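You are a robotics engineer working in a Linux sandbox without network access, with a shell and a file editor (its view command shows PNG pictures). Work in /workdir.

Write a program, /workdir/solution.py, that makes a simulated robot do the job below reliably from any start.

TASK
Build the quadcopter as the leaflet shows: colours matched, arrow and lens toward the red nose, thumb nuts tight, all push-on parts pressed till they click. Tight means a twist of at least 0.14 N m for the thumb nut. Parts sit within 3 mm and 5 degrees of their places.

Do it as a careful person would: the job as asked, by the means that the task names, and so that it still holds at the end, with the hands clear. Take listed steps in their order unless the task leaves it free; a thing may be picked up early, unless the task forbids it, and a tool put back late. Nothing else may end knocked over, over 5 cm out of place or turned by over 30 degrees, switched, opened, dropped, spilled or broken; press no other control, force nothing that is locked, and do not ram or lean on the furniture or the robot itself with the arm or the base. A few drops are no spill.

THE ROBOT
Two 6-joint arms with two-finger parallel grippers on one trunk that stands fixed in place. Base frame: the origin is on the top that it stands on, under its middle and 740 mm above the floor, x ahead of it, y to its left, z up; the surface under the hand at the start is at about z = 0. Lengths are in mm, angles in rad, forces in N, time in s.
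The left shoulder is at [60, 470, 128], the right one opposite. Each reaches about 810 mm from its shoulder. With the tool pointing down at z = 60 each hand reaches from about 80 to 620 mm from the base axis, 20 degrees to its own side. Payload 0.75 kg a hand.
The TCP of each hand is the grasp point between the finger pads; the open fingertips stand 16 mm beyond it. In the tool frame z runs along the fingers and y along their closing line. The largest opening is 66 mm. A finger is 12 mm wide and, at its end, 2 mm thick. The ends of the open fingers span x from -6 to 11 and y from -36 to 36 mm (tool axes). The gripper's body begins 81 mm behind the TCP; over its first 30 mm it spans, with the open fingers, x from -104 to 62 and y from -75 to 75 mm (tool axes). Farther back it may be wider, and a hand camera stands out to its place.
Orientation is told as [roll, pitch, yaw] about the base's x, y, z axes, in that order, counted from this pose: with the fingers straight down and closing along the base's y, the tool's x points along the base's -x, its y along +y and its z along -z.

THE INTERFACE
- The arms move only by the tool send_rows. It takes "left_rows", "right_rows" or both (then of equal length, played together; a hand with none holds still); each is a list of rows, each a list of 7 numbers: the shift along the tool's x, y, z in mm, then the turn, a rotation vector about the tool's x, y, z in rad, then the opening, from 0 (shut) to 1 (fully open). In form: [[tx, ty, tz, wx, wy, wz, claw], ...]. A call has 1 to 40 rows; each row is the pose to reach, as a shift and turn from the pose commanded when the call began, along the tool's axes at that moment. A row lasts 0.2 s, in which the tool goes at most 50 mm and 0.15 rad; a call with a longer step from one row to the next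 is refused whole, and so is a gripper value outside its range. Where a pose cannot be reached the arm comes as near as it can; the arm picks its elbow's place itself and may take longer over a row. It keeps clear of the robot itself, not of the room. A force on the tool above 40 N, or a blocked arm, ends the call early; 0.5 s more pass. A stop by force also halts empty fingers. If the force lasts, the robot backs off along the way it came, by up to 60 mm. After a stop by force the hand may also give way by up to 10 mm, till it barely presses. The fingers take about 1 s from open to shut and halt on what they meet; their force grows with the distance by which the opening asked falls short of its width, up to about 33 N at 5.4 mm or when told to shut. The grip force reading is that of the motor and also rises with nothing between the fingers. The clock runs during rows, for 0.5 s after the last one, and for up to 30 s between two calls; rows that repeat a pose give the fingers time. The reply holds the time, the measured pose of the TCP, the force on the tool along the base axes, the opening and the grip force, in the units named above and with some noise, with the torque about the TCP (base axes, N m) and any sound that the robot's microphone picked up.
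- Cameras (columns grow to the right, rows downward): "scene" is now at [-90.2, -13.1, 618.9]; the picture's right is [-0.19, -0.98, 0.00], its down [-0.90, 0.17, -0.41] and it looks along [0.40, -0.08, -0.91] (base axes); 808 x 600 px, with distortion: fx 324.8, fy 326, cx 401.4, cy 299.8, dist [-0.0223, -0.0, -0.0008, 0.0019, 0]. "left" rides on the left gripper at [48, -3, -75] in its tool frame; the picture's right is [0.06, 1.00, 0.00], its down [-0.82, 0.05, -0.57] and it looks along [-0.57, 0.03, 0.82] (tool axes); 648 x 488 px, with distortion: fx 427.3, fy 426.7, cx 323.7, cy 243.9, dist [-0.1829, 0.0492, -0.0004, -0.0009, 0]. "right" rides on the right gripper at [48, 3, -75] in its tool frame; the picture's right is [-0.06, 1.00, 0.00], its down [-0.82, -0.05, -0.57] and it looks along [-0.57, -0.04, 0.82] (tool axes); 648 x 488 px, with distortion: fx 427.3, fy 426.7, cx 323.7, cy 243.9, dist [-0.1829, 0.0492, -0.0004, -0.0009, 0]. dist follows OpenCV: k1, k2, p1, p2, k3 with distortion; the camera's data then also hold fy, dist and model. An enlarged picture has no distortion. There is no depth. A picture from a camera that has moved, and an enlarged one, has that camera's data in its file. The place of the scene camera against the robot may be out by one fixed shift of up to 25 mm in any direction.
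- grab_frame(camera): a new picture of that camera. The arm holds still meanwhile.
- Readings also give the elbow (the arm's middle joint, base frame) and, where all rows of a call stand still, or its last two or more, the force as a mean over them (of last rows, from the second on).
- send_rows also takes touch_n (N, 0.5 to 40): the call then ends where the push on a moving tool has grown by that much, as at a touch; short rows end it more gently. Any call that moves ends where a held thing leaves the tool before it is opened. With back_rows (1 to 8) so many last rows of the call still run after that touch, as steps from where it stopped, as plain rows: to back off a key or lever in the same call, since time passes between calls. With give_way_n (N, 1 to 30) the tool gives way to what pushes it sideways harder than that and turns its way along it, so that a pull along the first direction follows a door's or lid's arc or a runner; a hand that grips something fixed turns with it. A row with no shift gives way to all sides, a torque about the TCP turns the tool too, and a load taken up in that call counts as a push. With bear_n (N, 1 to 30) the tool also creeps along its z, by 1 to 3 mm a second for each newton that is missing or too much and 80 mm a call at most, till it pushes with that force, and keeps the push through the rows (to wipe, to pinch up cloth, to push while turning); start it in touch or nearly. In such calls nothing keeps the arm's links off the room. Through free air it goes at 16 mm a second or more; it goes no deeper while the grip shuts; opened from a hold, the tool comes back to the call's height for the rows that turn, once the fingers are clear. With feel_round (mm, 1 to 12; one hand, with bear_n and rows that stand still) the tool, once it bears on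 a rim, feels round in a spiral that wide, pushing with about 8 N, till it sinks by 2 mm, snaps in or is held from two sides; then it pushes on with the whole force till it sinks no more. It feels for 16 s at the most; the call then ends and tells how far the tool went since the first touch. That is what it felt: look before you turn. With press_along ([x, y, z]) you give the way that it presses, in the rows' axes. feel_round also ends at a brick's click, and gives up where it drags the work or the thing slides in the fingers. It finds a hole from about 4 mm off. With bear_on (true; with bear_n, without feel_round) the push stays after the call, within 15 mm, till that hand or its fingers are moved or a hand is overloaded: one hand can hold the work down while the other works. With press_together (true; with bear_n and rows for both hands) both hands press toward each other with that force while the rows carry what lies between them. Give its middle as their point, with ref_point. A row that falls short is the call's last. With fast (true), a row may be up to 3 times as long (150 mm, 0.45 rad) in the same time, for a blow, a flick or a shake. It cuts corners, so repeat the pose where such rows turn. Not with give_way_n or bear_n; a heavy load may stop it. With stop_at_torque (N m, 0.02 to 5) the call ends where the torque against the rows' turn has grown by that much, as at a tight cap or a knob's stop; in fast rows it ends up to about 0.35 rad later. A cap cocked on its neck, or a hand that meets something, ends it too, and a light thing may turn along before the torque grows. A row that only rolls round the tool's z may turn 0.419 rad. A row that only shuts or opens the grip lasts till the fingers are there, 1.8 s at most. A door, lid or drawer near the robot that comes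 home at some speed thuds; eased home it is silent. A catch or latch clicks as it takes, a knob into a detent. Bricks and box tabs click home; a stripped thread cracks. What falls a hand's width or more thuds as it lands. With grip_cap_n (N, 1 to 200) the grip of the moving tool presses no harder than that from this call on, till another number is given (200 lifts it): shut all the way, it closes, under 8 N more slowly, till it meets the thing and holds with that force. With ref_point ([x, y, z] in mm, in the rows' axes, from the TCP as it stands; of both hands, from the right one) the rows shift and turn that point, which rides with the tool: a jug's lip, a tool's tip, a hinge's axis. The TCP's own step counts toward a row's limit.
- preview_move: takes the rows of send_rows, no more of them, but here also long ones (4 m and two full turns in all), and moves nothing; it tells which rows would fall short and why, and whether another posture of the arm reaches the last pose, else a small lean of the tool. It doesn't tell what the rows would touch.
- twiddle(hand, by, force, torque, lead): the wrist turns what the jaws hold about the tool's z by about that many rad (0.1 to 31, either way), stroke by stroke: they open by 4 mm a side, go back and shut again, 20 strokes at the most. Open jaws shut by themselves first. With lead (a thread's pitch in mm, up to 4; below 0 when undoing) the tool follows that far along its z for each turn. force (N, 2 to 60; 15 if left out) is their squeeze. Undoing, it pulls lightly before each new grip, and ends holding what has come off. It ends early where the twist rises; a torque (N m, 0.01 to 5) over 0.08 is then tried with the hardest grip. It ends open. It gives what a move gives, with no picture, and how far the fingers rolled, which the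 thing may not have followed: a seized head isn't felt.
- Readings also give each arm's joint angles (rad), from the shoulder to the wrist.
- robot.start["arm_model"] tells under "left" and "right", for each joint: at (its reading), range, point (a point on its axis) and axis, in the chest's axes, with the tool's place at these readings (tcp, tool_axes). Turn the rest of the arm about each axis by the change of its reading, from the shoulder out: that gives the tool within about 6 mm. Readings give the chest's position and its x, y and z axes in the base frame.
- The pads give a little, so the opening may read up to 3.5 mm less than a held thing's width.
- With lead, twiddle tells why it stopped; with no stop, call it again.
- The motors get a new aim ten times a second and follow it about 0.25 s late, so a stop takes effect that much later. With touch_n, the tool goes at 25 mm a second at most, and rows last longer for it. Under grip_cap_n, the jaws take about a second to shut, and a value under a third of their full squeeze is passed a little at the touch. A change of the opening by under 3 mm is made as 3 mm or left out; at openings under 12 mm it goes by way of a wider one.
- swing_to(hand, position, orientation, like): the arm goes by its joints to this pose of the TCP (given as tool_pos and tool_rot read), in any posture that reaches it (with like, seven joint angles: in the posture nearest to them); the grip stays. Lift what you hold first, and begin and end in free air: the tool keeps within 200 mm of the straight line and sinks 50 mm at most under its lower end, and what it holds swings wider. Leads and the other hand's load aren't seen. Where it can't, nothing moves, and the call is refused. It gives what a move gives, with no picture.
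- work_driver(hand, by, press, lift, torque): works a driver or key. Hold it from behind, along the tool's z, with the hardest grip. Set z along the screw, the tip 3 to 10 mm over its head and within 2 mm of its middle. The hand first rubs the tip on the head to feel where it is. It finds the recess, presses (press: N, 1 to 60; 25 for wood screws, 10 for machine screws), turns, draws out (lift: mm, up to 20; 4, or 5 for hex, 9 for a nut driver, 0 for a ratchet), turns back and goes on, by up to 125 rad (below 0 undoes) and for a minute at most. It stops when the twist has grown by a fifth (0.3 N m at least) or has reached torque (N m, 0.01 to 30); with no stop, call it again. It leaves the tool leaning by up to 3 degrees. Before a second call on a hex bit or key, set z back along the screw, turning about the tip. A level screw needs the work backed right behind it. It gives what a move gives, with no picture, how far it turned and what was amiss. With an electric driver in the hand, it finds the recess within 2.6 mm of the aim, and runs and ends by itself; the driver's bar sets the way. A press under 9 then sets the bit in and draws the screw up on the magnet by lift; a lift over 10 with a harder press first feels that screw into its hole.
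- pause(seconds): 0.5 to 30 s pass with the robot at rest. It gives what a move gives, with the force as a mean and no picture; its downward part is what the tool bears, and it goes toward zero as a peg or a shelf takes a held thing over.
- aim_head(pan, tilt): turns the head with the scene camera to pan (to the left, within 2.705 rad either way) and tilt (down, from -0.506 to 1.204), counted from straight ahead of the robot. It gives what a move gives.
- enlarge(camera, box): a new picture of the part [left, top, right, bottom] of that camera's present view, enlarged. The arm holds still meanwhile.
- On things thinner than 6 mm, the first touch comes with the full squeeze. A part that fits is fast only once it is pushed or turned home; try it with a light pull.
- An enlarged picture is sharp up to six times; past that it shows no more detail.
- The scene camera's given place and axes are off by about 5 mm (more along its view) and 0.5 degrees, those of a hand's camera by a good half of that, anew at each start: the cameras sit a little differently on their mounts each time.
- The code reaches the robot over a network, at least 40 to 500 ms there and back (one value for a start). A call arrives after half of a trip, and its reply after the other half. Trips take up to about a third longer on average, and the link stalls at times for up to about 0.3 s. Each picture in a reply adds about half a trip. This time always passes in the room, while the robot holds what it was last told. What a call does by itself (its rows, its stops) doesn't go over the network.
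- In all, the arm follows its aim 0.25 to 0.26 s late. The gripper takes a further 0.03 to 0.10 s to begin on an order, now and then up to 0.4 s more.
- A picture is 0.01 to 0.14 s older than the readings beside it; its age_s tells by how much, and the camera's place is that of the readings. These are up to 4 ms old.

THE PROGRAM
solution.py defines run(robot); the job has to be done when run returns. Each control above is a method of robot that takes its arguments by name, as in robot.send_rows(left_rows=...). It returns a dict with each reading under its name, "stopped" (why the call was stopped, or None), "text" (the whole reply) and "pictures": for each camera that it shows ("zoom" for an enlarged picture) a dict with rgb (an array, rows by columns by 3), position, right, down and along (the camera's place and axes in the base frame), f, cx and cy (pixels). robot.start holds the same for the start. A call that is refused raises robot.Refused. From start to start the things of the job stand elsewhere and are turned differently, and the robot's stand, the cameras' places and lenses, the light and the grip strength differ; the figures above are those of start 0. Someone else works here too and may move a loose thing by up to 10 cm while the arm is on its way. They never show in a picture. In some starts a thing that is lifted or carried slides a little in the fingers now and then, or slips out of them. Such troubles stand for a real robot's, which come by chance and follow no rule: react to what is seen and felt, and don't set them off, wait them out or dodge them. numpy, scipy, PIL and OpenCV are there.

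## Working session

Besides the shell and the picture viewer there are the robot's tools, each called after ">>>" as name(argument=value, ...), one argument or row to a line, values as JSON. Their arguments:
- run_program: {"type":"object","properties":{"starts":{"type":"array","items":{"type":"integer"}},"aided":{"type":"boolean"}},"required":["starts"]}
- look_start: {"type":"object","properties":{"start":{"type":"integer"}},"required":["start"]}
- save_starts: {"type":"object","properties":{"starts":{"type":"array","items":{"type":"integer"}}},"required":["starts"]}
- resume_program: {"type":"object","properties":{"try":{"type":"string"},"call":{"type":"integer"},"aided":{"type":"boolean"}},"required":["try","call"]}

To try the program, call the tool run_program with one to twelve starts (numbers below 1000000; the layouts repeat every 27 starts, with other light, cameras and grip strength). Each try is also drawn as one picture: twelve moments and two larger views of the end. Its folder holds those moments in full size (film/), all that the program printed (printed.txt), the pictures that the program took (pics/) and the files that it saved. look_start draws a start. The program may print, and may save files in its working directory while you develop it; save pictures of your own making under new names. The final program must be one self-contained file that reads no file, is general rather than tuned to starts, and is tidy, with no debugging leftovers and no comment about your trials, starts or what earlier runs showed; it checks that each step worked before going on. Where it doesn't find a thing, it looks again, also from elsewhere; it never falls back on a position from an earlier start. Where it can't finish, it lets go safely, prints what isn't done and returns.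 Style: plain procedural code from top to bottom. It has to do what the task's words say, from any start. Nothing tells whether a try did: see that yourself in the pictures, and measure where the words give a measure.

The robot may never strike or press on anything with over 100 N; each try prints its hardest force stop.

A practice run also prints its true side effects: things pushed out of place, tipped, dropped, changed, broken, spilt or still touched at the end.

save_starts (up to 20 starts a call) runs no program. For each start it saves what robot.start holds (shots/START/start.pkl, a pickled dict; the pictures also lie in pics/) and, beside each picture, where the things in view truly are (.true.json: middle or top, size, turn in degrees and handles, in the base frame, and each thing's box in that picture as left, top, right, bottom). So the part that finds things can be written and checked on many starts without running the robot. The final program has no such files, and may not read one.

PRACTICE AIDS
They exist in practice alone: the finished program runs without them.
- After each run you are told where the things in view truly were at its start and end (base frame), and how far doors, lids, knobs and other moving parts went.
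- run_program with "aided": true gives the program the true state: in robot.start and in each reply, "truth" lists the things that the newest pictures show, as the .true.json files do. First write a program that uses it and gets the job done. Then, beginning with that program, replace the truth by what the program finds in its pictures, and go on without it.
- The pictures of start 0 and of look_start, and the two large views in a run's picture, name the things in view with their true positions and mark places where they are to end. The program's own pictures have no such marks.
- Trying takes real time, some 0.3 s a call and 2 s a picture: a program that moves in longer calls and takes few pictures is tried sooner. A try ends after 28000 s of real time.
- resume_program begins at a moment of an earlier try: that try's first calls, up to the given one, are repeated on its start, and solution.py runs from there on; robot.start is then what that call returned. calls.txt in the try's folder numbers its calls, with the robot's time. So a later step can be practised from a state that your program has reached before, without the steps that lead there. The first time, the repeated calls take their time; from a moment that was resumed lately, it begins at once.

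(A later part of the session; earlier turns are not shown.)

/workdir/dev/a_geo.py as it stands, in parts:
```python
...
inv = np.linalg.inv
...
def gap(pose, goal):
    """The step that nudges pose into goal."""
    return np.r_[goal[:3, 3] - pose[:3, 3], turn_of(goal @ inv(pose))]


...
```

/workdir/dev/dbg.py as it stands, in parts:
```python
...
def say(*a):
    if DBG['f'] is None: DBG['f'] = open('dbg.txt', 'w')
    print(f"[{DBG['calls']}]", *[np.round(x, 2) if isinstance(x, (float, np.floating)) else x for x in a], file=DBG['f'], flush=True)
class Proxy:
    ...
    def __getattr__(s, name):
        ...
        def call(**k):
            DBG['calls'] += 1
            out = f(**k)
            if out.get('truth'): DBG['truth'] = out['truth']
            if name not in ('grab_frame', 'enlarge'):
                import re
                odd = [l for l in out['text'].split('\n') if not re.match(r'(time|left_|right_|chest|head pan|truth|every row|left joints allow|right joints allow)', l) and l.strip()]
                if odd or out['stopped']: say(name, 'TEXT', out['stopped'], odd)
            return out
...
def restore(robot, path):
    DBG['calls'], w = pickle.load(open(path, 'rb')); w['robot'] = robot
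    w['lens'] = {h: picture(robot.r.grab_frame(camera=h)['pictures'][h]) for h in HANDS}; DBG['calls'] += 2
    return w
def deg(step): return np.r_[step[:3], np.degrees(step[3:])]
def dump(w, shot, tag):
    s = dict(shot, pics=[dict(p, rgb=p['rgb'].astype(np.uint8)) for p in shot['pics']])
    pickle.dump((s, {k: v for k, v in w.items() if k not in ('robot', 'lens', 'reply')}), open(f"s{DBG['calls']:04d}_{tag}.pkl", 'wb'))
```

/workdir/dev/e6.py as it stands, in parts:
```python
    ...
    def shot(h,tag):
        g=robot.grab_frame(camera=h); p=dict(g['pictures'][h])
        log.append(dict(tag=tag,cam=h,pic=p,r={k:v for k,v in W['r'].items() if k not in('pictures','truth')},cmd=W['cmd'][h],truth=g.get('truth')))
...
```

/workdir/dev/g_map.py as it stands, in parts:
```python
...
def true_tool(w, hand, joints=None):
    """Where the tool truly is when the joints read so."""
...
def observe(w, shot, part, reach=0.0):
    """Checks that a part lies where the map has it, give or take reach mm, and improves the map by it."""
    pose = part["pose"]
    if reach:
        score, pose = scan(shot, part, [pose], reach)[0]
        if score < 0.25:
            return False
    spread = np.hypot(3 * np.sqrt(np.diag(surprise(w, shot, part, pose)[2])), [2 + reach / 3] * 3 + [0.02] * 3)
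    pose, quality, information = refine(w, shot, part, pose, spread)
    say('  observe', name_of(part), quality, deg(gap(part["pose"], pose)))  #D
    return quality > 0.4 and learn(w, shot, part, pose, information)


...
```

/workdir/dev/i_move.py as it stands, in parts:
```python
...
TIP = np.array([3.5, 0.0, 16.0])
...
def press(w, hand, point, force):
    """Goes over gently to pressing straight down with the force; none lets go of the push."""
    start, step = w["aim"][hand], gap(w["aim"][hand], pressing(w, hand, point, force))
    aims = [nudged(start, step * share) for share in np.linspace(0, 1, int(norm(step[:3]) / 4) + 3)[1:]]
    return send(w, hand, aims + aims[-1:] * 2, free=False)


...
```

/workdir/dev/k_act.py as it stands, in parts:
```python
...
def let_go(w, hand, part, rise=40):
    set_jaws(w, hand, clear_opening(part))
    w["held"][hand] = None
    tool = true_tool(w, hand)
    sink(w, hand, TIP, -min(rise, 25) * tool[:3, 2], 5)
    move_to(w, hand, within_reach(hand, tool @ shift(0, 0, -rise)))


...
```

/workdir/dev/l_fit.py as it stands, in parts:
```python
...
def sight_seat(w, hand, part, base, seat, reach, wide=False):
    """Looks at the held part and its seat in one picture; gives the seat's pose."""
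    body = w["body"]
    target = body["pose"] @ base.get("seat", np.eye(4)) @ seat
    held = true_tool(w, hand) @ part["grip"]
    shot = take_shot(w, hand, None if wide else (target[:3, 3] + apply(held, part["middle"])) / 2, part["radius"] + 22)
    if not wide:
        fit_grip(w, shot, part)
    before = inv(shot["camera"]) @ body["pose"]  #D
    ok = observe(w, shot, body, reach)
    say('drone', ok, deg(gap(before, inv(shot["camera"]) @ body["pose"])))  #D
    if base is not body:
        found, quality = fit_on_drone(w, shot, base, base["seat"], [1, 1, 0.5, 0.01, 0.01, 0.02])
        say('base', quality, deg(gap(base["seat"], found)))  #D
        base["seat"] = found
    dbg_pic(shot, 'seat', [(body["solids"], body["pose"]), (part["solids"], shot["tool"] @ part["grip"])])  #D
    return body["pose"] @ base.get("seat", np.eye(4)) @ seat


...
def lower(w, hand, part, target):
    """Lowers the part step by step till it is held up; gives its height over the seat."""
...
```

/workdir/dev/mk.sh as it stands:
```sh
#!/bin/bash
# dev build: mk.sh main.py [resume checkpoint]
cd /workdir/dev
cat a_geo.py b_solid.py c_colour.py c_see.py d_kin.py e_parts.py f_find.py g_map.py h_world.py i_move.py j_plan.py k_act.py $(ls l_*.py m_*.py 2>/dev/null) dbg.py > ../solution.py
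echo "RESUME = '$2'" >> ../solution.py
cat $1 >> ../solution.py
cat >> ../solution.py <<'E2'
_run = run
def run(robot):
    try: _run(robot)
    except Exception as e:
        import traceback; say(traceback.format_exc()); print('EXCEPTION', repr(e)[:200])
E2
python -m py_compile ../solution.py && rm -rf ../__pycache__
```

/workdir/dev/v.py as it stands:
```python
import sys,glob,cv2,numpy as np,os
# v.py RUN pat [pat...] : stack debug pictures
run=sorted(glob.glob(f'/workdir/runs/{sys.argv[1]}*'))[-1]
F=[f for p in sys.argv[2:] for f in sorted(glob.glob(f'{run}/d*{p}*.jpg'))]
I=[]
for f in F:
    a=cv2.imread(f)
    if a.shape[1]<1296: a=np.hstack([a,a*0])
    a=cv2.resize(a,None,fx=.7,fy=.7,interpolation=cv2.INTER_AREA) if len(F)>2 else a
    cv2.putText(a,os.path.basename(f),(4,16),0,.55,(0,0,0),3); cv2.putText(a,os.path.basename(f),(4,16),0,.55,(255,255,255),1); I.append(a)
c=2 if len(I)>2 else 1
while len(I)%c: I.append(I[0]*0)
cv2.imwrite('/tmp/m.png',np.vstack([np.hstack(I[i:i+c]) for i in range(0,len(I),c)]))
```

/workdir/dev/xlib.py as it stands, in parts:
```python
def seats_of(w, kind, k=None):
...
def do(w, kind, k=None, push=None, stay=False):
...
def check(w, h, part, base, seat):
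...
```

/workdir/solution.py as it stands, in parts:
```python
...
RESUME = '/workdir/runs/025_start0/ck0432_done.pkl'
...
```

View /tmp/m.png

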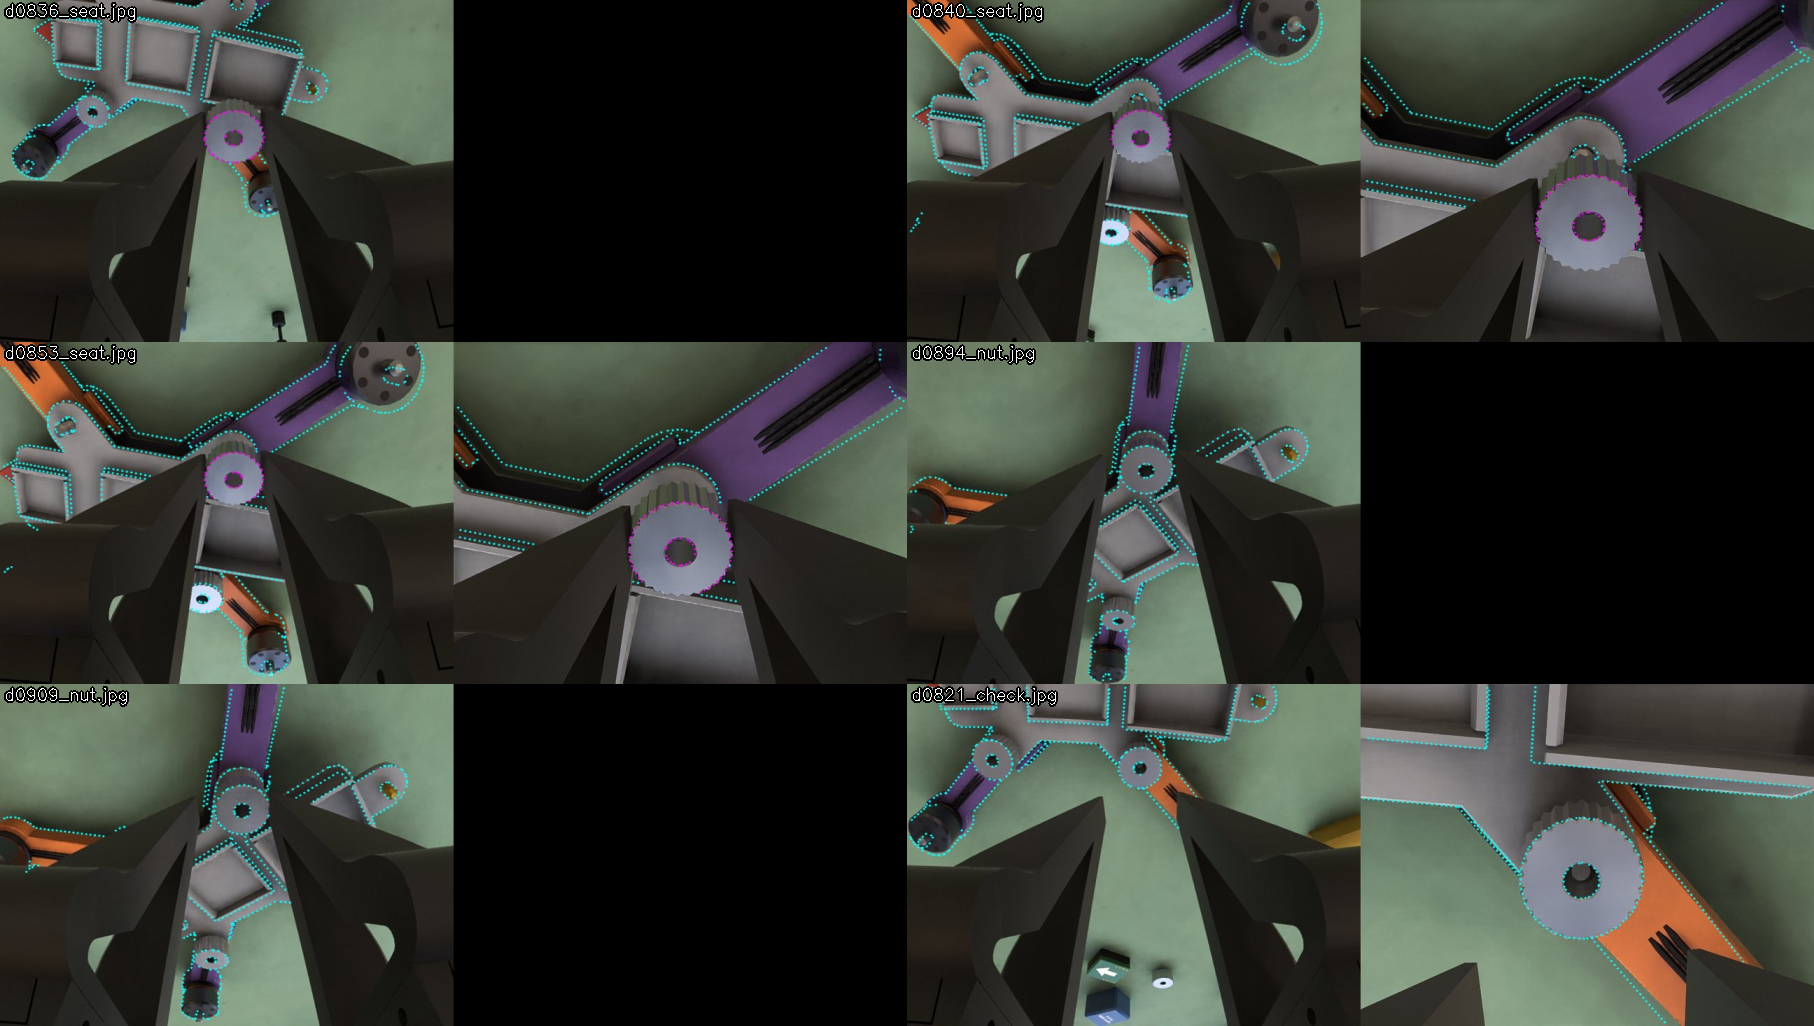

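```bash
cd /workdir/dev
sed -i 's/return quality > 0.4 and learn(w, shot, part, pose, information)/return quality > (0.18 if part is w["body"] else 0.4) and learn(w, shot, part, pose, information)/' g_map.py
python - <<'E'
s=open('l_fit.py').read()
s=s.replace("""    before = inv(shot["camera"]) @ body["pose"]  #D
    ok = observe(w, shot, body, reach)""","""    before = inv(shot["camera"]) @ body["pose"]  #D
    dump(w, shot, 'seat')  #D
    ok = observe(w, shot, body, reach)""")
open('l_fit.py','w').write(s)
E
cat > x16b.py <<'E'
def push_on(w, kind, k=None, forces=(5, 9, 13, 17, 21, 25, 29)):
    h, target, seat = do(w, kind, k, stay=True); part = w['held'][h]; base = seats_of(w, kind, k)[0]
    say('lowered', lower(w, h, part, target))
    for f in forces:
        press(w, h, TIP, f); say('pressed', f, deg(gap(target, true_tool(w, h) @ part['grip'])), w['reply'][h + '_wrist_force'], w['reply'][h + '_opening'], {k: v for k, v in w['reply'].items() if 'sound' in k})
        if 'click' in w['reply']['text']: break
    press(w, h, TIP, 0); say('released', deg(gap(target, true_tool(w, h) @ part['grip'])))
    let_go(w, h, part, 45); check(w, h, part, base, seat)
def run(robot):
    robot = Proxy(robot); w = restore(robot, RESUME); body = w['body']
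    for kind in ('controller', 'canopy', 'battery', 'camera', 'antenna'): push_on(w, kind)
    for k in range(4): push_on(w, 'propeller', k)
E
cat xlib.py x16b.py > x16.py; ./mk.sh x16.py /workdir/runs/032_start0/ck0821_done.pkl
```

```text
(no output)
```

>>> resume_program(
  try="032_start0",
  call=821,
)

```text
start 0: the program ran to its end; ended at 1896 s after 454 calls; force stops 2, the hardest at 40 N; side effects: none; picture: runs/033_start0/film.png
truly, at the start (base frame, mm): drone body middle [252.0, -108.0, 15.0], turned -107.0 degrees; motor arm middle [131.0, 43.0, 19.0], turned 54.0 degrees; motor arm middle [169.0, 251.0, 19.0], turned 90.0 degrees; motor arm middle [221.0, 121.0, 19.0], turned 78.0 degrees; motor arm middle [259.0, 291.0, 19.0], turned 104.0 degrees; top deck middle [370.0, 213.0, 7.0], turned -177.0 degrees; flight controller middle [220.0, -245.0, 7.0], turned -118.0 degrees; canopy middle [383.0, -108.0, 12.0], turned -154.0 degrees; battery pack middle [219.0, -314.0, 13.0], turned -58.0 degrees; drone camera middle [157.0, -335.0, 11.0], turned 19.0 degrees; antenna middle [221.0, 6.0, 8.0], turned -30.0 degrees; propeller middle [274.0, -598.0, 9.0], turned 107.0 degrees; propeller middle [237.0, -451.0, 9.0], turned 145.0 degrees; propeller middle [331.0, -520.0, 9.0], turned -78.0 degrees; propeller middle [383.0, -410.0, 9.0], turned -158.0 degrees; thumb nut middle [315.0, -226.0, 7.0], turned 107.0 degrees
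truly, at the end (base frame, mm): drone body middle [184.0, -24.0, 15.0], turned -91.0 degrees; motor arm middle [145.0, 34.0, 22.0], turned 133.0 degrees; motor arm middle [259.0, 33.0, 22.0], turned 46.0 degrees; motor arm middle [259.0, -81.0, 22.0], turned -43.0 degrees; motor arm middle [143.0, -80.0, 22.0], turned -137.0 degrees; top deck middle [219.0, -24.0, 24.0], turned -91.0 degrees; canopy middle [201.0, -25.0, 34.0], turned 89.0 degrees; battery pack middle [252.0, -25.0, 39.0], turned 89.0 degrees; drone camera middle [151.0, -24.0, 32.0], turned -90.0 degrees; antenna middle [286.0, -25.0, 44.0], turned 29.0 degrees; propeller middle [279.0, 54.0, 45.0], turned 47.0 degrees; propeller middle [125.0, 55.0, 45.0], turned 163.0 degrees; propeller middle [122.0, -100.0, 45.0], turned 42.0 degrees; thumb nut middle [235.0, -59.0, 27.0], turned 29.0 degrees; thumb nut middle [85.0, -322.0, 7.0], turned -5.0 degrees; thumb nut middle [167.0, -58.0, 27.0], turned -44.0 degrees
```

```bash
cd /workdir/runs/033*; grep -v -E "observe|vantage|look1|off nominal|CHECKPOINT|at grip" dbg.txt | cut -c1-220 | head -150
```

```text
[823] ===== controller 0.0 right lean 0.0
[831] look2 controller True [-0.27  0.15 -0.    0.02 -0.02 -0.09] tool off [ 0.6   0.55  0.25  0.11 -0.    0.06]
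[835] closed 29.1 33.2 width 30
[838] grip controller q 0.92 647 change [-0.19  0.01  0.2   0.09  0.29  0.09]
[840] drone True [ 0.19 -0.17 -0.28  0.04  0.12 -0.14]
[840] base 0.78 [-0.14 -0.08  0.28  0.14  0.34 -0.14]
[844] grip controller q 0.82 519 change [ 0.   -0.01  0.11 -0.    0.14 -0.03]
[844] drone True [ 0.01  0.23 -0.28  0.13 -0.1  -0.04]
[844] base 0.68 [0.05 0.11 0.06 0.1  0.1  0.  ]
[844] over seat [ 0.   -0.36 -0.54  0.15  0.28 -0.08]
[848] at mouth [ 0.02 -0.43  0.09 -0.08  0.3  -0.08]
[849]    lower 4.89 [ 0.13  0.05  5.67  0.15  0.28 -0.08]
[850]    lower 3.19 [ 0.23  0.43  3.97  0.15  0.28 -0.08]
[851]    lower 1.49 [-0.06  0.11  2.17  0.15  0.28 -0.08]
[852]    lower -0.21 [-0.15  0.19  0.17  0.15  0.27 -0.08]
[853]    lower -1.91 [-0.15  0.4  -0.03  0.15  0.28  0.03]
[854]    lower -3.61 [-0.18  0.45 -0.04  0.27  0.33  0.03]
[855]    nudge [-0.25  0.4   0.07  0.15  0.28  0.15]
[855] lowered 0.07
[856] pressed 5 [-0.25  0.3  -0.03  0.15  0.28  0.15] [1.2, 2.2, 11.5] 29.1 {}
[857] pressed 9 [-0.42  0.1  -0.12  0.15  0.23  0.21] [-0.3, -1.1, 13.5] 29.1 {}
[858] send_rows TEXT None ['heard: snap']
[858] pressed 13 [-0.62 -0.11 -1.12  0.15  0.22  0.21] [-0.6, -1.5, 16.5] 29.1 {}
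[859] pressed 17 [-0.71 -0.11 -1.22  0.15  0.22  0.21] [-0.3, -1.7, 20.3] 29.1 {}
[860] pressed 21 [-0.81 -0.21 -1.32  0.15  0.22  0.21] [2.5, 6.6, 27.8] 29.1 {}
[861] pressed 25 [-1.01 -0.07 -2.13  0.26  0.22  0.26] [0.9, 2.4, 27.9] 29.1 {}
[862] pressed 29 [-0.91 -0.47 -2.52  0.26  0.22  0.26] [2.5, 10.0, 33.7] 29.1 {}
[863] released [-0.36 -0.68 -2.42  0.26  0.1   0.27]
[868] CHECK controller True q 0.92 off seat [ 0.44  0.   -0.95 -0.34 -0.45  0.17]
[868] ===== canopy 0.0 right lean 0.0
[875] look2 canopy True [ 0.5  -0.27 -0.17 -0.02 -0.05  0.03] tool off [ 0.02 -1.45  0.03  0.01 -0.   -0.04]
[882] closed 40.9 32.6 width 42
[885] grip canopy q 0.94 414 change [-0.14  0.02  0.11  0.03 -0.18 -0.1 ]
[888] drone True [-0.01 -0.15  0.03 -0.13 -0.05 -0.07]
[888] base 0.41 [-1.25 -0.23 -0.19  0.14  0.13  1.17]
[892] grip canopy q 0.83 376 change [-0.   -0.02 -0.08  0.01 -0.2  -0.01]
[892] drone True [ 0.23 -0.19 -0.61  0.1   0.01  0.03]
[892] base 0.4 [ 0.18  0.36 -0.21  0.17 -0.37 -1.12]
[892] over seat [-1.07  0.61  1.88  0.05 -0.89  1.35]
[896] at mouth [ 0.28 -0.04 -0.14  0.34  0.04 -0.44]
[897]    lower 13.86 [ 0.35 -0.02 12.86  0.46  0.09 -0.44]
[898]    lower 12.16 [ 0.25  0.   12.35  0.52  0.08 -0.44]
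[899]    lower 10.46 [ 0.46  0.68 10.35  0.51  0.08 -0.44]
[900]    lower 8.76 [ 0.26  0.45  9.25  0.46  0.09 -0.44]
[901]    lower 7.06 [ 0.06 -0.07  6.46  0.46  0.08 -0.44]
[902]    lower 5.36 [ 0.06  0.54  5.65  0.51  0.08 -0.44]
[903]    lower 3.66 [ 0.06  0.33  4.25  0.51  0.08 -0.44]
[904]    lower 1.96 [ 0.16  0.43  4.25  0.51  0.08 -0.44]
[905]    lower 0.26 [ 0.27  0.69  4.34  0.63  0.06 -0.84]
[906]    nudge [ 0.27  0.71  4.33  0.68  0.05 -0.84]
[906] lowered 4.33
[907] pressed 5 [ 0.27  0.71  4.33  0.68  0.05 -0.84] [0.6, 1.5, 11.3] 40.9 {}
[908] pressed 9 [ 0.17  0.68  4.32  0.85  0.04 -0.9 ] [-0.9, -2.1, 12.8] 40.9 {}
[909] pressed 13 [ 0.07  0.68  4.22  0.85  0.03 -0.9 ] [2.2, 8.6, 19.3] 40.9 {}
[910] pressed 17 [ 0.03  0.69  4.11  0.9  -0.09 -0.9 ] [2.6, 9.5, 26.5] 40.9 {}
[911] pressed 21 [-0.07  0.69  4.11  0.9  -0.09 -0.9 ] [2.7, 8.1, 28.1] 40.9 {}
[912] pressed 25 [-0.07  0.62  3.98  0.99 -0.33 -0.83] [3.7, 13.2, 33.9] 40.9 {}
[913] pressed 29 [ 0.12  0.54  3.46  0.84 -0.73 -0.83] [3.3, 11.5, 35.5] 40.9 {}
[914] released [ 0.64  0.15  3.56  0.83 -0.8  -1.06]
[919] CHECK canopy True q 0.98 off seat [ 0.33 -0.04  1.43 -0.61  0.36 -0.  ]
[919] ===== battery 0.0 right lean 0.0
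[926] look2 battery True [ 0.22  1.06 -0.29  0.03  0.06 -0.12] tool off [-0.74  0.32  0.71 -0.04 -0.05  0.16]
[932] closed 28.8 33.3 width 29.8
[935] grip battery q 0.55 398 change [ 0.89 -0.14  0.93  0.04  0.46  0.  ]
[938] drone True [-0.55 -0.2  -0.15  0.07 -0.11 -0.27]
[938] base 0.72 [-0.11 -0.35  0.1  -0.33  0.   -0.32]
[942] grip battery q 0.66 347 change [ 0.    0.15 -0.45  0.07 -0.64 -0.12]
[942] drone True [-0.29 -0.07  0.02 -0.   -0.2  -0.14]
[942] base 0.59 [ 0.16  0.08  0.04 -0.1  -0.33  0.02]
[942] over seat [ 0.76  0.37  2.01 -0.11  0.14  0.05]
[948] at mouth [-0.16  0.52  0.02 -0.21  0.08  0.04]
[949]    lower 10.82 [-0.06  0.77 11.31 -0.1   0.07  0.05]
[950]    lower 9.12 [-0.05  0.52  9.8   0.02  0.06  0.05]
[951]    lower 7.42 [ 0.02  0.47  9.9   0.13 -0.06  0.05]
[952]    lower 5.72 [ 0.49  0.91  9.18  0.41 -0.2   0.06]
[953]    nudge [ 0.49  0.93  9.26  0.64 -0.21  0.06]
[953] lowered 9.26
[954] pressed 5 [ 0.46  0.95  9.26  0.69 -0.34  0.06] [4.2, 8.8, 12.3] 28.8 {}
[955] pressed 9 [ 0.81  0.79  8.76  0.8  -0.42 -0.22] [5.3, 12.0, 14.9] 28.8 {}
[956] pressed 13 [ 1.75  0.2   7.06  0.91 -0.5  -0.62] [2.1, 2.5, 14.3] 28.8 {}
[957] pressed 17 [ 2.78 -0.23  3.47  0.91 -0.56 -0.68] [5.4, 11.7, 16.6] 29.1 {}
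[958] pressed 21 [ 2.77 -0.82  2.97  0.92 -0.55 -0.56] [4.5, 10.3, 26.6] 29.1 {}
[959] pressed 25 [ 2.6  -0.92  2.76  1.1  -0.45 -0.56] [2.6, 5.8, 27.9] 29.1 {}
[960] pressed 29 [ 2.47 -1.02  2.65  1.11 -0.39 -0.56] [6.6, 15.2, 35.1] 29.1 {}
[961] released [ 2.87 -1.28  2.86  1.21 -0.57 -0.61]
[966] CHECK battery True q 0.82 off seat [ -0.13   0.24   5.96  -0.5  -11.19  -0.52]
[966] ===== camera 1.2 right lean 9.74
[973] look2 camera True [-0.28  0.31 -0.18  0.    0.03 -0.06] tool off [ 0.61  0.    0.07  0.01 -0.07  0.03]
[981] closed 18.8 33.0 width 20
[984] grip camera q 0.68 375 change [ 0.23  0.05 -0.51  0.02 -0.46  0.2 ]
[987] drone True [ 0.79  0.1   0.31  0.08 -0.06  0.72]
[987] base 0.61 [1.53 0.39 0.16 0.12 0.34 0.27]
[991] grip camera q 0.55 304 change [-0.1  -0.05  0.29  0.06  0.65 -0.13]
[991] drone True [ 0.46  0.08 -0.61  0.19  0.13  0.14]
[991] base 0.68 [-0.13 -0.64  0.46  0.03  0.2   0.03]
[991] over seat [ 0.53  1.82 -2.29  0.01  0.52  0.09]
[995] at mouth [-0.02 -0.34  0.21 -0.05  0.24  0.04]
[996]    lower 5.01 [-0.05 -0.98  3.51 -0.11  0.13 -0.12]
[997]    lower 3.31 [ 0.05 -0.58  3.61 -0.12  0.13 -0.12]
[998]    lower 1.61 [ 0.05 -0.08  3.1  -0.12  0.13 -0.12]
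[999]    lower -0.09 [ 0.55 -0.12  1.91 -0.17  0.13 -0.12]
[1000]    lower -1.79 [ 0.46  0.27  0.61 -0.17  0.13 -0.12]
[1001]    lower -3.49 [ 0.46  0.37  0.51 -0.17  0.13 -0.12]
[1002]    nudge [ 0.39  0.44  0.39 -0.    0.07 -0.03]
[1002] lowered 0.39
[1003] pressed 5 [ 0.44  0.27  0.27  0.1  -0.05  0.07] [2.4, 10.1, 12.1] 18.8 {}
[1004] send_rows TEXT None ['heard: snap']
[1004] pressed 9 [ 0.5   0.16 -0.92  0.05 -0.73  0.7 ] [0.7, 5.6, 13.1] 18.8 {}
[1005] pressed 13 [ 0.78 -0.04 -1.06 -0.02 -1.82  1.12] [-1.4, 2.8, 17.4] 18.8 {}
[1006] pressed 17 [ 0.75 -0.19 -1.12  0.01 -3.1   1.57] [0.4, 12.1, 22.2] 18.8 {}
[1007] pressed 21 [ 1.16 -0.34 -1.46 -0.19 -4.61  1.95] [0.9, 11.3, 29.2] 18.8 {}
[1008] pressed 25 [ 2.04 -0.38 -1.69 -0.39 -6.23  2.26] [0.9, 12.5, 32.5] 18.8 {}
[1009] pressed 29 [ 2.34 -0.64 -3.07 -0.45 -7.34  2.39] [1.1, 16.4, 35.6] 18.8 {}
[1010] released [ 2.93 -0.93 -2.78 -0.46 -7.52  2.27]
[1015] CHECK camera True q 0.69 off seat [-0.67  0.12 -0.4   0.13 -2.8   0.92]
[1015] ===== antenna 0.0 right lean 0.0
[1022] look2 antenna True [-0.73 -0.32 -0.24 -0.11  0.22 -0.35] tool off [-0.2   0.87  0.38  0.02  0.04  0.05]
[1028] closed 12.6 33.0 width 13.7
[1031] grip antenna q 0.92 172 change [ 0.33  0.43 -0.88 -0.45 -0.31  0.01]
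[1035] drone True [-0.44 -0.46 -0.18  0.03 -0.14 -0.1 ]
[1035] base 0.66 [-1.07 -0.93  0.01  0.02 -0.31 -0.02]
[1039] grip antenna q 0.81 146 change [-0.06 -0.17  0.24  0.19  0.1  -0.  ]
[1039] drone True [-0.53 -0.1  -0.67  0.07 -0.16 -0.16]
[1039] base 0.55 [0.23 0.39 0.03 0.12 0.11 0.02]
[1039] over seat [ 0.12  1.4  -0.21  0.57 -0.13 -0.26]
[1049] at mouth [-0.29 -0.23  0.05 -0.04 -0.28  0.06]
[1050]    lower 8.95 [-0.43 -0.14  8.54  0.06 -0.23  0.06]
[1051]    lower 7.25 [ 0.02  1.02  8.52  0.35 -0.29  0.07]
[1052]    lower 5.55 [ 0.3   1.16  7.21  0.5  -0.47  0.07]
[1053]    lower 3.85 [ 0.6   1.15  6.31  0.5  -0.47  0.07]
[1054]    lower 2.15 [ 0.41  1.26  3.81  0.64 -0.47  0.08]
[1055]    lower 0.45 [ 0.22  1.29  2.41  0.69 -0.58  0.08]
[1056]    lower -1.25 [ 0.48  1.33  0.8   0.84 -0.63  0.08]
[1057]    lower -2.95 [ 0.89  1.91 -0.01  1.15 -0.74 -0.02]
[1058]    nudge [ 0.97  1.98 -0.01  1.12 -0.82 -0.02]
[1058] lowered -0.01
[1059] pressed 5 [ 1.01  2.18  0.08  1.23 -0.77 -0.02] [2.6, 5.3, 10.5] 12.6 {}
[1060] pressed 9 [ 0.87  1.88 -0.11  1.12 -0.82 -0.02] [2.0, 5.3, 14.7] 12.6 {}
[1061] send_rows TEXT None ['heard: snap']
[1061] pressed 13 [ 0.44  1.39 -1.    1.13 -0.69 -0.02] [4.8, 8.3, 16.9] 12.6 {}
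[1062] pressed 17 [ 0.34  1.19 -1.2   1.13 -0.69 -0.02] [5.0, 9.7, 22.3] 12.6 {}
[1063] pressed 21 [ 0.52  1.08 -1.5   1.23 -0.77 -0.02] [4.1, 8.2, 24.5] 12.6 {}
[1064] pressed 25 [-0.67  0.1  -4.99  1.06 -0.66  0.09] [-0.5, 1.0, 22.3] 12.6 {}
[1065] pressed 29 [-1.75 -0.64 -6.68  0.91 -0.47  0.2 ] [3.8, 9.1, 29.7] 12.6 {}
[1066] released [-1.65 -1.34 -6.27  0.91 -0.48  0.08]
[1071] CHECK antenna True q 0.56 off seat [ 0.22  1.29  1.12  0.4  -0.82 -0.62]
[1071] ===== purple propeller 0.0 right lean 0.0
[1079] look2 purple propeller True [ 0.09 -0.33 -0.22  0.01  0.01  0.05] tool off [-0.7  -0.9  -0.16 -0.25  0.05 -0.12]
[1085] closed 13.7 33.3 width 14.9
[1088] grip purple propeller q 0.64 337 change [ 0.01  0.03  0.51  0.02 -0.29  0.2 ]
```

```bash
cd /workdir/runs/033*; awk -F'[][]' '$2>=1088' dbg.txt | grep -v -E "observe|vantage|look1|off nominal|CHECKPOINT|at grip|look2|lower [0-9-]"  | cut -c1-200 | head -90; cd /workdir/dev; python v.py 033 0892 0919 0942 0966 1015 1071
```

```text
[1088] grip purple propeller q 0.64 337 change [ 0.01  0.03  0.51  0.02 -0.29  0.2 ]
[1091] drone True [-0.33 -0.45  0.03  0.09 -0.43  0.37]
[1091] base 0.48 [-0.5  -0.38 -0.14  0.08  0.04 -0.71]
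[1095] grip purple propeller q 0.59 317 change [ 0.03 -0.02 -0.13  0.01 -0.02 -0.05]
[1095] drone True [ 0.72 -0.12  0.24 -0.08 -0.19  0.42]
[1095] base 0.67 [ 0.44  0.38 -0.15  0.5  -0.22 -0.14]
[1095] over seat [ 0.41 -1.42  0.35  0.58 -0.14  0.59]
[1099] at mouth [-0.38  0.17 -0.06  0.24  0.07 -0.17]
[1108]    nudge [ 0.36  0.65  0.99  0.78 -0.15 -0.11]
[1108] lowered 0.99
[1109] pressed 5 [ 0.36  0.55  0.99  0.78 -0.15 -0.11] [1.4, 4.9, 12.2] 13.7 {}
[1110] pressed 9 [ 0.3   0.47  0.89  0.84 -0.03 -0.17] [0.9, 1.5, 15.7] 13.7 {}
[1111] pressed 13 [ 0.22  0.23  0.8   0.71 -0.06 -0.17] [0.2, 2.7, 19.5] 13.7 {}
[1112] pressed 17 [ 0.12 -0.17  0.6   0.71 -0.06 -0.06] [1.3, 7.0, 23.3] 13.7 {}
[1113] send_rows TEXT None ['heard: snap']
[1113] pressed 21 [-0.03 -0.69 -0.09  0.64  0.05  0.23] [-0.1, 2.0, 23.1] 13.7 {}
[1114] pressed 25 [-0.2  -1.12 -0.58  0.55 -0.03  0.34] [1.2, 6.8, 25.5] 13.7 {}
[1115] pressed 29 [-0.74 -1.83 -2.46  0.25 -0.12  0.56] [1.1, 7.8, 33.8] 13.7 {}
[1116] released [-0.22 -2.16 -2.15  0.17 -0.19  0.62]
[1121] CHECK purple propeller True q 0.7 off seat [-0.26 -0.25  1.12 -1.46  0.13  0.12]
[1121] ===== orange propeller 0.0 right lean 0.0
[1135] closed 13.7 32.8 width 14.9
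[1138] grip orange propeller q 0.68 334 change [-0.34 -0.    0.59 -0.03 -0.16 -0.03]
[1141] drone False [ 0.  0.  0. -0.  0.  0.]
[1141] base 0.72 [ 1.01 -1.28 -0.17  0.06  0.07  3.66]
[1145] grip orange propeller q 0.63 289 change [ 0.01  0.03  0.06  0.04 -0.27  0.09]
[1145] drone True [ 0.9  -2.55 -0.86 -0.04  0.08 -0.06]
[1145] base 0.74 [-1.22  2.36  0.07  0.61  0.42  0.02]
[1145] over seat [-0.81  0.68  3.54  0.85  0.23 -0.03]
[1153] at mouth [-0.21  0.16 -0.18 -0.1  -0.14 -0.08]
[1158]    nudge [ 1.23  2.05  7.57  0.19 -0.26 -0.03]
[1158] lowered 7.57
[1159] pressed 5 [ 1.14  1.89  7.58  0.02 -0.27 -0.09] [-2.3, -3.6, 8.7] 13.7 {}
[1160] pressed 9 [ 1.21  1.98  7.46  0.02 -0.43 -0.09] [1.1, 4.3, 16.2] 13.7 {}
[1161] pressed 13 [ 1.04  1.95  7.28 -0.06 -0.27 -0.09] [0.2, 0.6, 17.4] 13.7 {}
[1162] pressed 17 [ 1.05  1.83  7.18 -0.1  -0.3   0.14] [-1.4, -2.0, 21.3] 13.7 {}
[1163] pressed 21 [ 0.93  1.38  7.19 -0.22 -0.25  0.26] [-2.0, -2.8, 21.7] 13.7 {}
[1164] pressed 25 [ 0.77  0.97  5.9  -0.46 -0.33  0.43] [1.1, 2.1, 25.0] 13.7 {}
[1165] pressed 29 [-1.39 -3.63 -4.36 -1.92  0.17  0.66] [2.2, 2.5, 24.7] 13.4 {}
[1166] released [-1.2  -3.52 -2.85 -1.92  0.17  0.66]
[1171] CHECK orange propeller True q 0.77 off seat [ 0.73  0.18  2.09 -1.25 -0.4  -0.05]
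[1171] ===== purple propeller 1.1 right lean 9.74
[1184] closed 13.7 32.9 width 14.9
[1187] grip purple propeller q 0.63 360 change [ 0.39 -0.01  0.42  0.01 -0.    0.07]
[1191] drone True [-0.46 -0.6   0.18 -0.07 -0.05 -0.01]
[1191] base 0.82 [-0.87 -0.28  0.01  0.1   0.15  2.68]
[1195] grip purple propeller q 0.55 295 change [ 0.19  0.    0.   -0.06 -0.25 -0.03]
[1195] drone True [-0.07  0.37 -0.09  0.09  0.05 -0.06]
[1195] base 0.59 [-0.5   0.19  0.07  0.37 -0.37  0.41]
[1195] over seat [ 0.74  0.15 -0.4   0.21 -0.22 -0.45]
[1201] at mouth [-0.59  0.12 -0.41 -0.14  0.03  0.45]
[1209]    nudge [-0.01  0.4   0.9   0.79 -0.2   0.73]
[1209] lowered 0.9
[1210] pressed 5 [-0.01  0.3   0.8   0.79 -0.2   0.73] [4.5, 13.3, 11.8] 13.7 {}
[1211] pressed 9 [-0.14  0.19  0.8   1.03 -0.13  0.66] [2.5, 4.0, 13.4] 13.7 {}
[1212] pressed 13 [-0.41  0.14  0.68  1.2   0.34  0.35] [4.7, 10.7, 17.6] 13.7 {}
[1213] pressed 17 [-0.65 -0.16  0.48  1.24  0.45  0.19] [5.6, 11.9, 22.4] 13.7 {}
[1214] send_rows TEXT None ['heard: snap']
[1214] pressed 21 [-1.41 -2.24 -1.43  1.08  1.38 -0.24] [5.1, 12.8, 24.1] 13.7 {}
[1215] pressed 25 [-2.52 -4.95 -4.02  0.57  1.93 -0.37] [2.5, 7.7, 27.4] 13.7 {}
[1216] send_rows TEXT stopped in row 6 (right hand): the force on the tool passed its limit at 40 N (the readings are from after the stop); the commanded pose is now the measured one ['stops so far: 1
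[1216] pressed 29 [-2.31 -6.   -4.    0.45  1.89 -0.45] [4.0, 7.2, 4.1] 13.7 {}
[1217] send_rows TEXT None ['stops so far: 1, the hardest at 40 N']
[1217] released [-2.31 -5.9  -3.9   0.45  1.89 -0.45]
[1218] send_rows TEXT None ['stops so far: 1, the hardest at 40 N']
[1219] send_rows TEXT None ['stops so far: 1, the hardest at 40 N']
[1220] send_rows TEXT None ['stops so far: 1, the hardest at 40 N']
[1222] CHECK purple propeller True q 0.63 off seat [ 0.08  0.5   1.39  0.42  2.45 -0.14]
[1222] ===== orange propeller 0.3 right lean 0.0
[1223] send_rows TEXT None ['stops so far: 1, the hardest at 40 N']
[1224] send_rows TEXT None ['stops so far: 1, the hardest at 40 N']
[1227] send_rows TEXT None ['stops so far: 1, the hardest at 40 N']
[1228] send_rows TEXT None ['stops so far: 1, the hardest at 40 N']
[1231] send_rows TEXT None ['stops so far: 1, the hardest at 40 N']
[1232] send_rows TEXT None ['stops so far: 1, the hardest at 40 N']
[1233] send_rows TEXT None ['stops so far: 1, the hardest at 40 N']
[1234] send_rows TEXT None ['stops so far: 1, the hardest at 40 N']
[1235] send_rows TEXT None ['stops so far: 1, the hardest at 40 N']
[1236] send_rows TEXT None ['stops so far: 1, the hardest at 40 N']
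[1237] send_rows TEXT None ['stops so far: 1, the hardest at 40 N']
[1237] closed 13.7 32.3 width 14.9
[1238] send_rows TEXT None ['stops so far: 1, the hardest at 40 N']
[1240] grip orange propeller q 0.67 333 change [-0.36 -0.07  0.63 -0.   -0.47  0.15]
[1241] send_rows TEXT None ['stops so far: 1, the hardest at 40 N']
[1242] send_rows TEXT None ['stops so far: 1, the hardest at 40 N']
[1243] drone True [ 0.18 -0.42 -0.21  0.13 -0.39  0.04]
[1243] base 0.88 [ 0.56  0.54 -0.3   0.11  0.38 -1.36]
[1244] send_rows TEXT None ['stops so far: 1, the hardest at 40 N']
[1245] send_rows TEXT None ['stops so far: 1, the hardest at 40 N']
[1247] grip orange propeller q 0.65 314 change [ 0.19  0.01 -0.36  0.03 -0.1   0.01]
```

View /tmp/m.png

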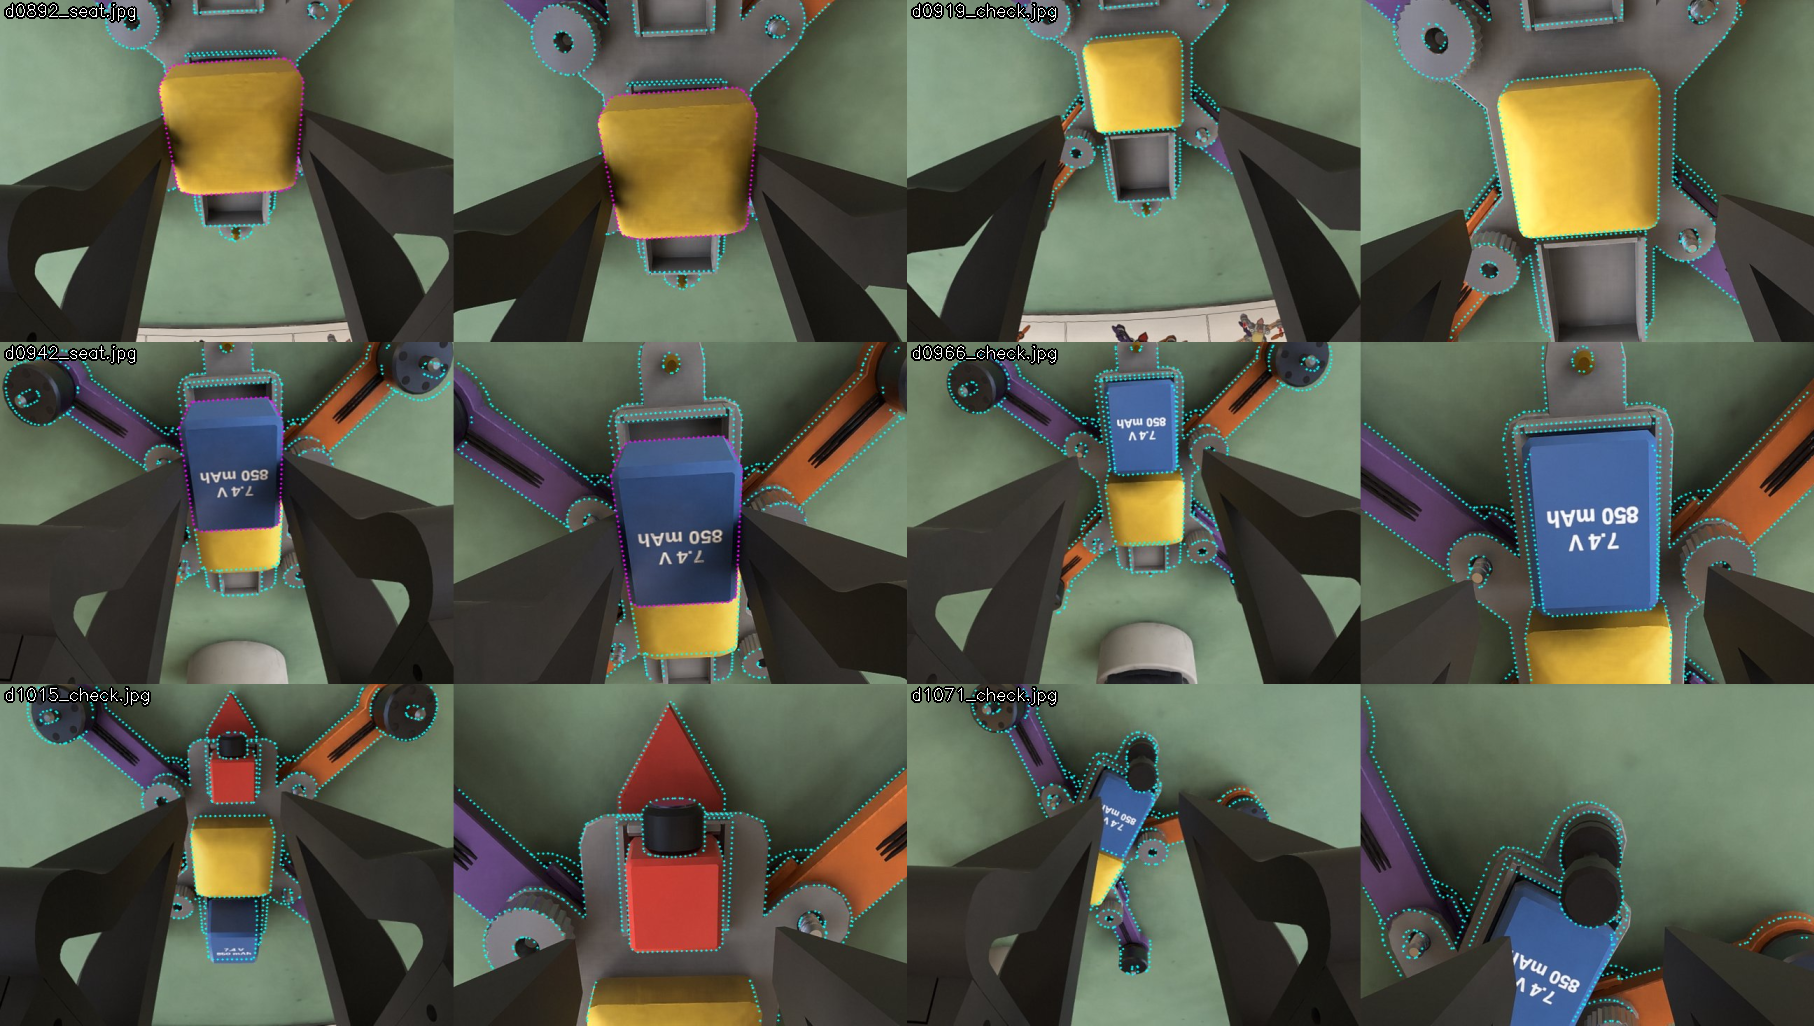

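```bash
cd /workdir/dev; sed -i 's/(time|left_|right_|chest|head pan|truth|every row/(time|stops so far|left_|right_|chest|head pan|truth|every row/' dbg.py; cd /workdir/runs/033*; awk -F'[][]' '$2>=1247' dbg.txt | grep -v -E "so far: ., the hardest at 40 N'\]|observe|vantage|look1|off nominal|CHECKPOINT|at grip|look2"  | cut -c1-200 | head -40; ls; ls /workdir/start0/pics /workdir/*.png /workdir/dev/*.png 2>/dev/null
```

```text
[1247] grip orange propeller q 0.65 314 change [ 0.19  0.01 -0.36  0.03 -0.1   0.01]
[1247] drone True [-0.49  0.36 -0.76  0.04 -0.27  0.03]
[1247] base 0.84 [-0.3  -0.22  0.02  0.15  0.12  0.43]
[1247] over seat [ 0.45  0.71 -0.29  0.46 -0.16 -0.28]
[1253] at mouth [-0.05  0.03  0.57  0.18 -0.03 -0.  ]
[1254]    lower 9.37 [ 0.05  1.04 11.33  0.49 -0.03 -0.  ]
[1255]    lower 7.67 [ 0.05 -0.08  7.78  0.25  0.01  0.05]
[1256]    lower 5.97 [ 0.07 -0.15  7.27  0.36 -0.03  0.05]
[1257]    lower 4.27 [-0.02 -0.43  4.68  0.48 -0.02 -0.01]
[1258]    lower 2.57 [-0.17  0.13  2.76  0.69 -0.11 -0.02]
[1259]    lower 0.87 [-0.25  0.13  1.46  0.74 -0.13 -0.02]
[1260]    lower -0.83 [-0.23  0.27  1.05  0.84 -0.17 -0.02]
[1261]    lower -2.53 [-0.33  0.27  0.84  1.15 -0.17 -0.02]
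[1262]    nudge [-0.26 -0.24  0.94  1.08 -0.34 -0.14]
[1262] lowered 0.94
[1263] pressed 5 [-0.29 -0.48  0.84  1.01 -0.49 -0.02] [0.6, 8.7, 9.5] 13.7 {}
[1264] pressed 9 [-0.57 -0.69  0.84  0.99 -0.54  0.09] [1.5, 7.6, 13.3] 13.7 {}
[1265] pressed 13 [-0.77 -1.02  0.64  0.9  -0.76  0.1 ] [-0.5, -1.5, 14.9] 13.7 {}
[1266] pressed 17 [-0.95 -1.24  0.54  0.88 -0.81  0.21] [0.0, 0.4, 19.0] 13.7 {}
[1267] pressed 21 [-1.39 -1.57 -1.06  0.83 -0.92  0.27] [-0.6, -3.1, 18.5] 13.7 {}
[1268] pressed 25 [-1.48 -2.37 -2.56  0.64 -1.4   0.39] [1.6, 12.8, 25.5] 13.7 {}
[1269] send_rows TEXT stopped in row 5 (right hand): the force on the tool passed its limit at 40 N (the readings are from after the stop); the commanded pose is now the measured one ['stops so far: 2
[1269] pressed 29 [-0.93 -2.8  -3.95  0.59 -1.5   0.39] [1.0, 9.5, 3.5] 13.7 {}
[1270] released [-0.93 -2.8  -3.95  0.59 -1.5   0.39]
[1275] CHECK orange propeller True q 0.73 off seat [ 0.48  1.28  0.46 -0.81 -0.51  0.75]
calls.txt
ck0848_mouth.pkl
ck0868_done.pkl
ck0896_mouth.pkl
ck0919_done.pkl
ck0948_mouth.pkl
ck0966_done.pkl
ck0995_mouth.pkl
ck1015_done.pkl
ck1049_mouth.pkl
ck1071_done.pkl
ck1099_mouth.pkl
ck1121_done.pkl
ck1153_mouth.pkl
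ck1171_done.pkl
ck1201_mouth.pkl
ck1222_done.pkl
ck1253_mouth.pkl
ck1275_done.pkl
d0827_look1.jpg
d0831_look2.jpg
d0838_held.jpg
d0840_seat.jpg
d0844_seat.jpg
d0868_check.jpg
d0871_look1.jpg
d0875_look2.jpg
d0885_held.jpg
d0888_seat.jpg
d0892_seat.jpg
d0919_check.jpg
d0922_look1.jpg
d0926_look2.jpg
d0935_held.jpg
d0938_seat.jpg
d0942_seat.jpg
d0966_check.jpg
d0969_look1.jpg
d0973_look2.jpg
d0984_held.jpg
d0987_seat.jpg
d0991_seat.jpg
d1015_check.jpg
d1018_look1.jpg
d1022_look2.jpg
d1031_held.jpg
d1035_seat.jpg
d1039_seat.jpg
d1071_check.jpg
d1075_look1.jpg
d1079_look2.jpg
d1088_held.jpg
d1091_seat.jpg
d1095_seat.jpg
d1121_check.jpg
d1125_look1.jpg
d1129_look2.jpg
d1138_held.jpg
d1141_seat.jpg
d1145_seat.jpg
d1171_check.jpg
d1174_look1.jpg
d1178_look2.jpg
d1187_held.jpg
d1191_seat.jpg
d1195_seat.jpg
d1222_check.jpg
d1226_look1.jpg
d1230_look2.jpg
d1240_held.jpg
d1243_seat.jpg
d1247_seat.jpg
d1275_check.jpg
dbg.txt
film
film.png
pics
printed.txt
s0840_seat.pkl
s0844_seat.pkl
s0888_seat.pkl
s0892_seat.pkl
s0938_seat.pkl
s0942_seat.pkl
s0987_seat.pkl
s0991_seat.pkl
s1035_seat.pkl
s1039_seat.pkl
s1091_seat.pkl
s1095_seat.pkl
s1141_seat.pkl
s1145_seat.pkl
s1191_seat.pkl
s1195_seat.pkl
s1243_seat.pkl
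s1247_seat.pkl
solution.py
/workdir/start0/pics:
000_left.json
000_left.png
000_right.json
000_right.png
000_scene.json
000_scene.png
```

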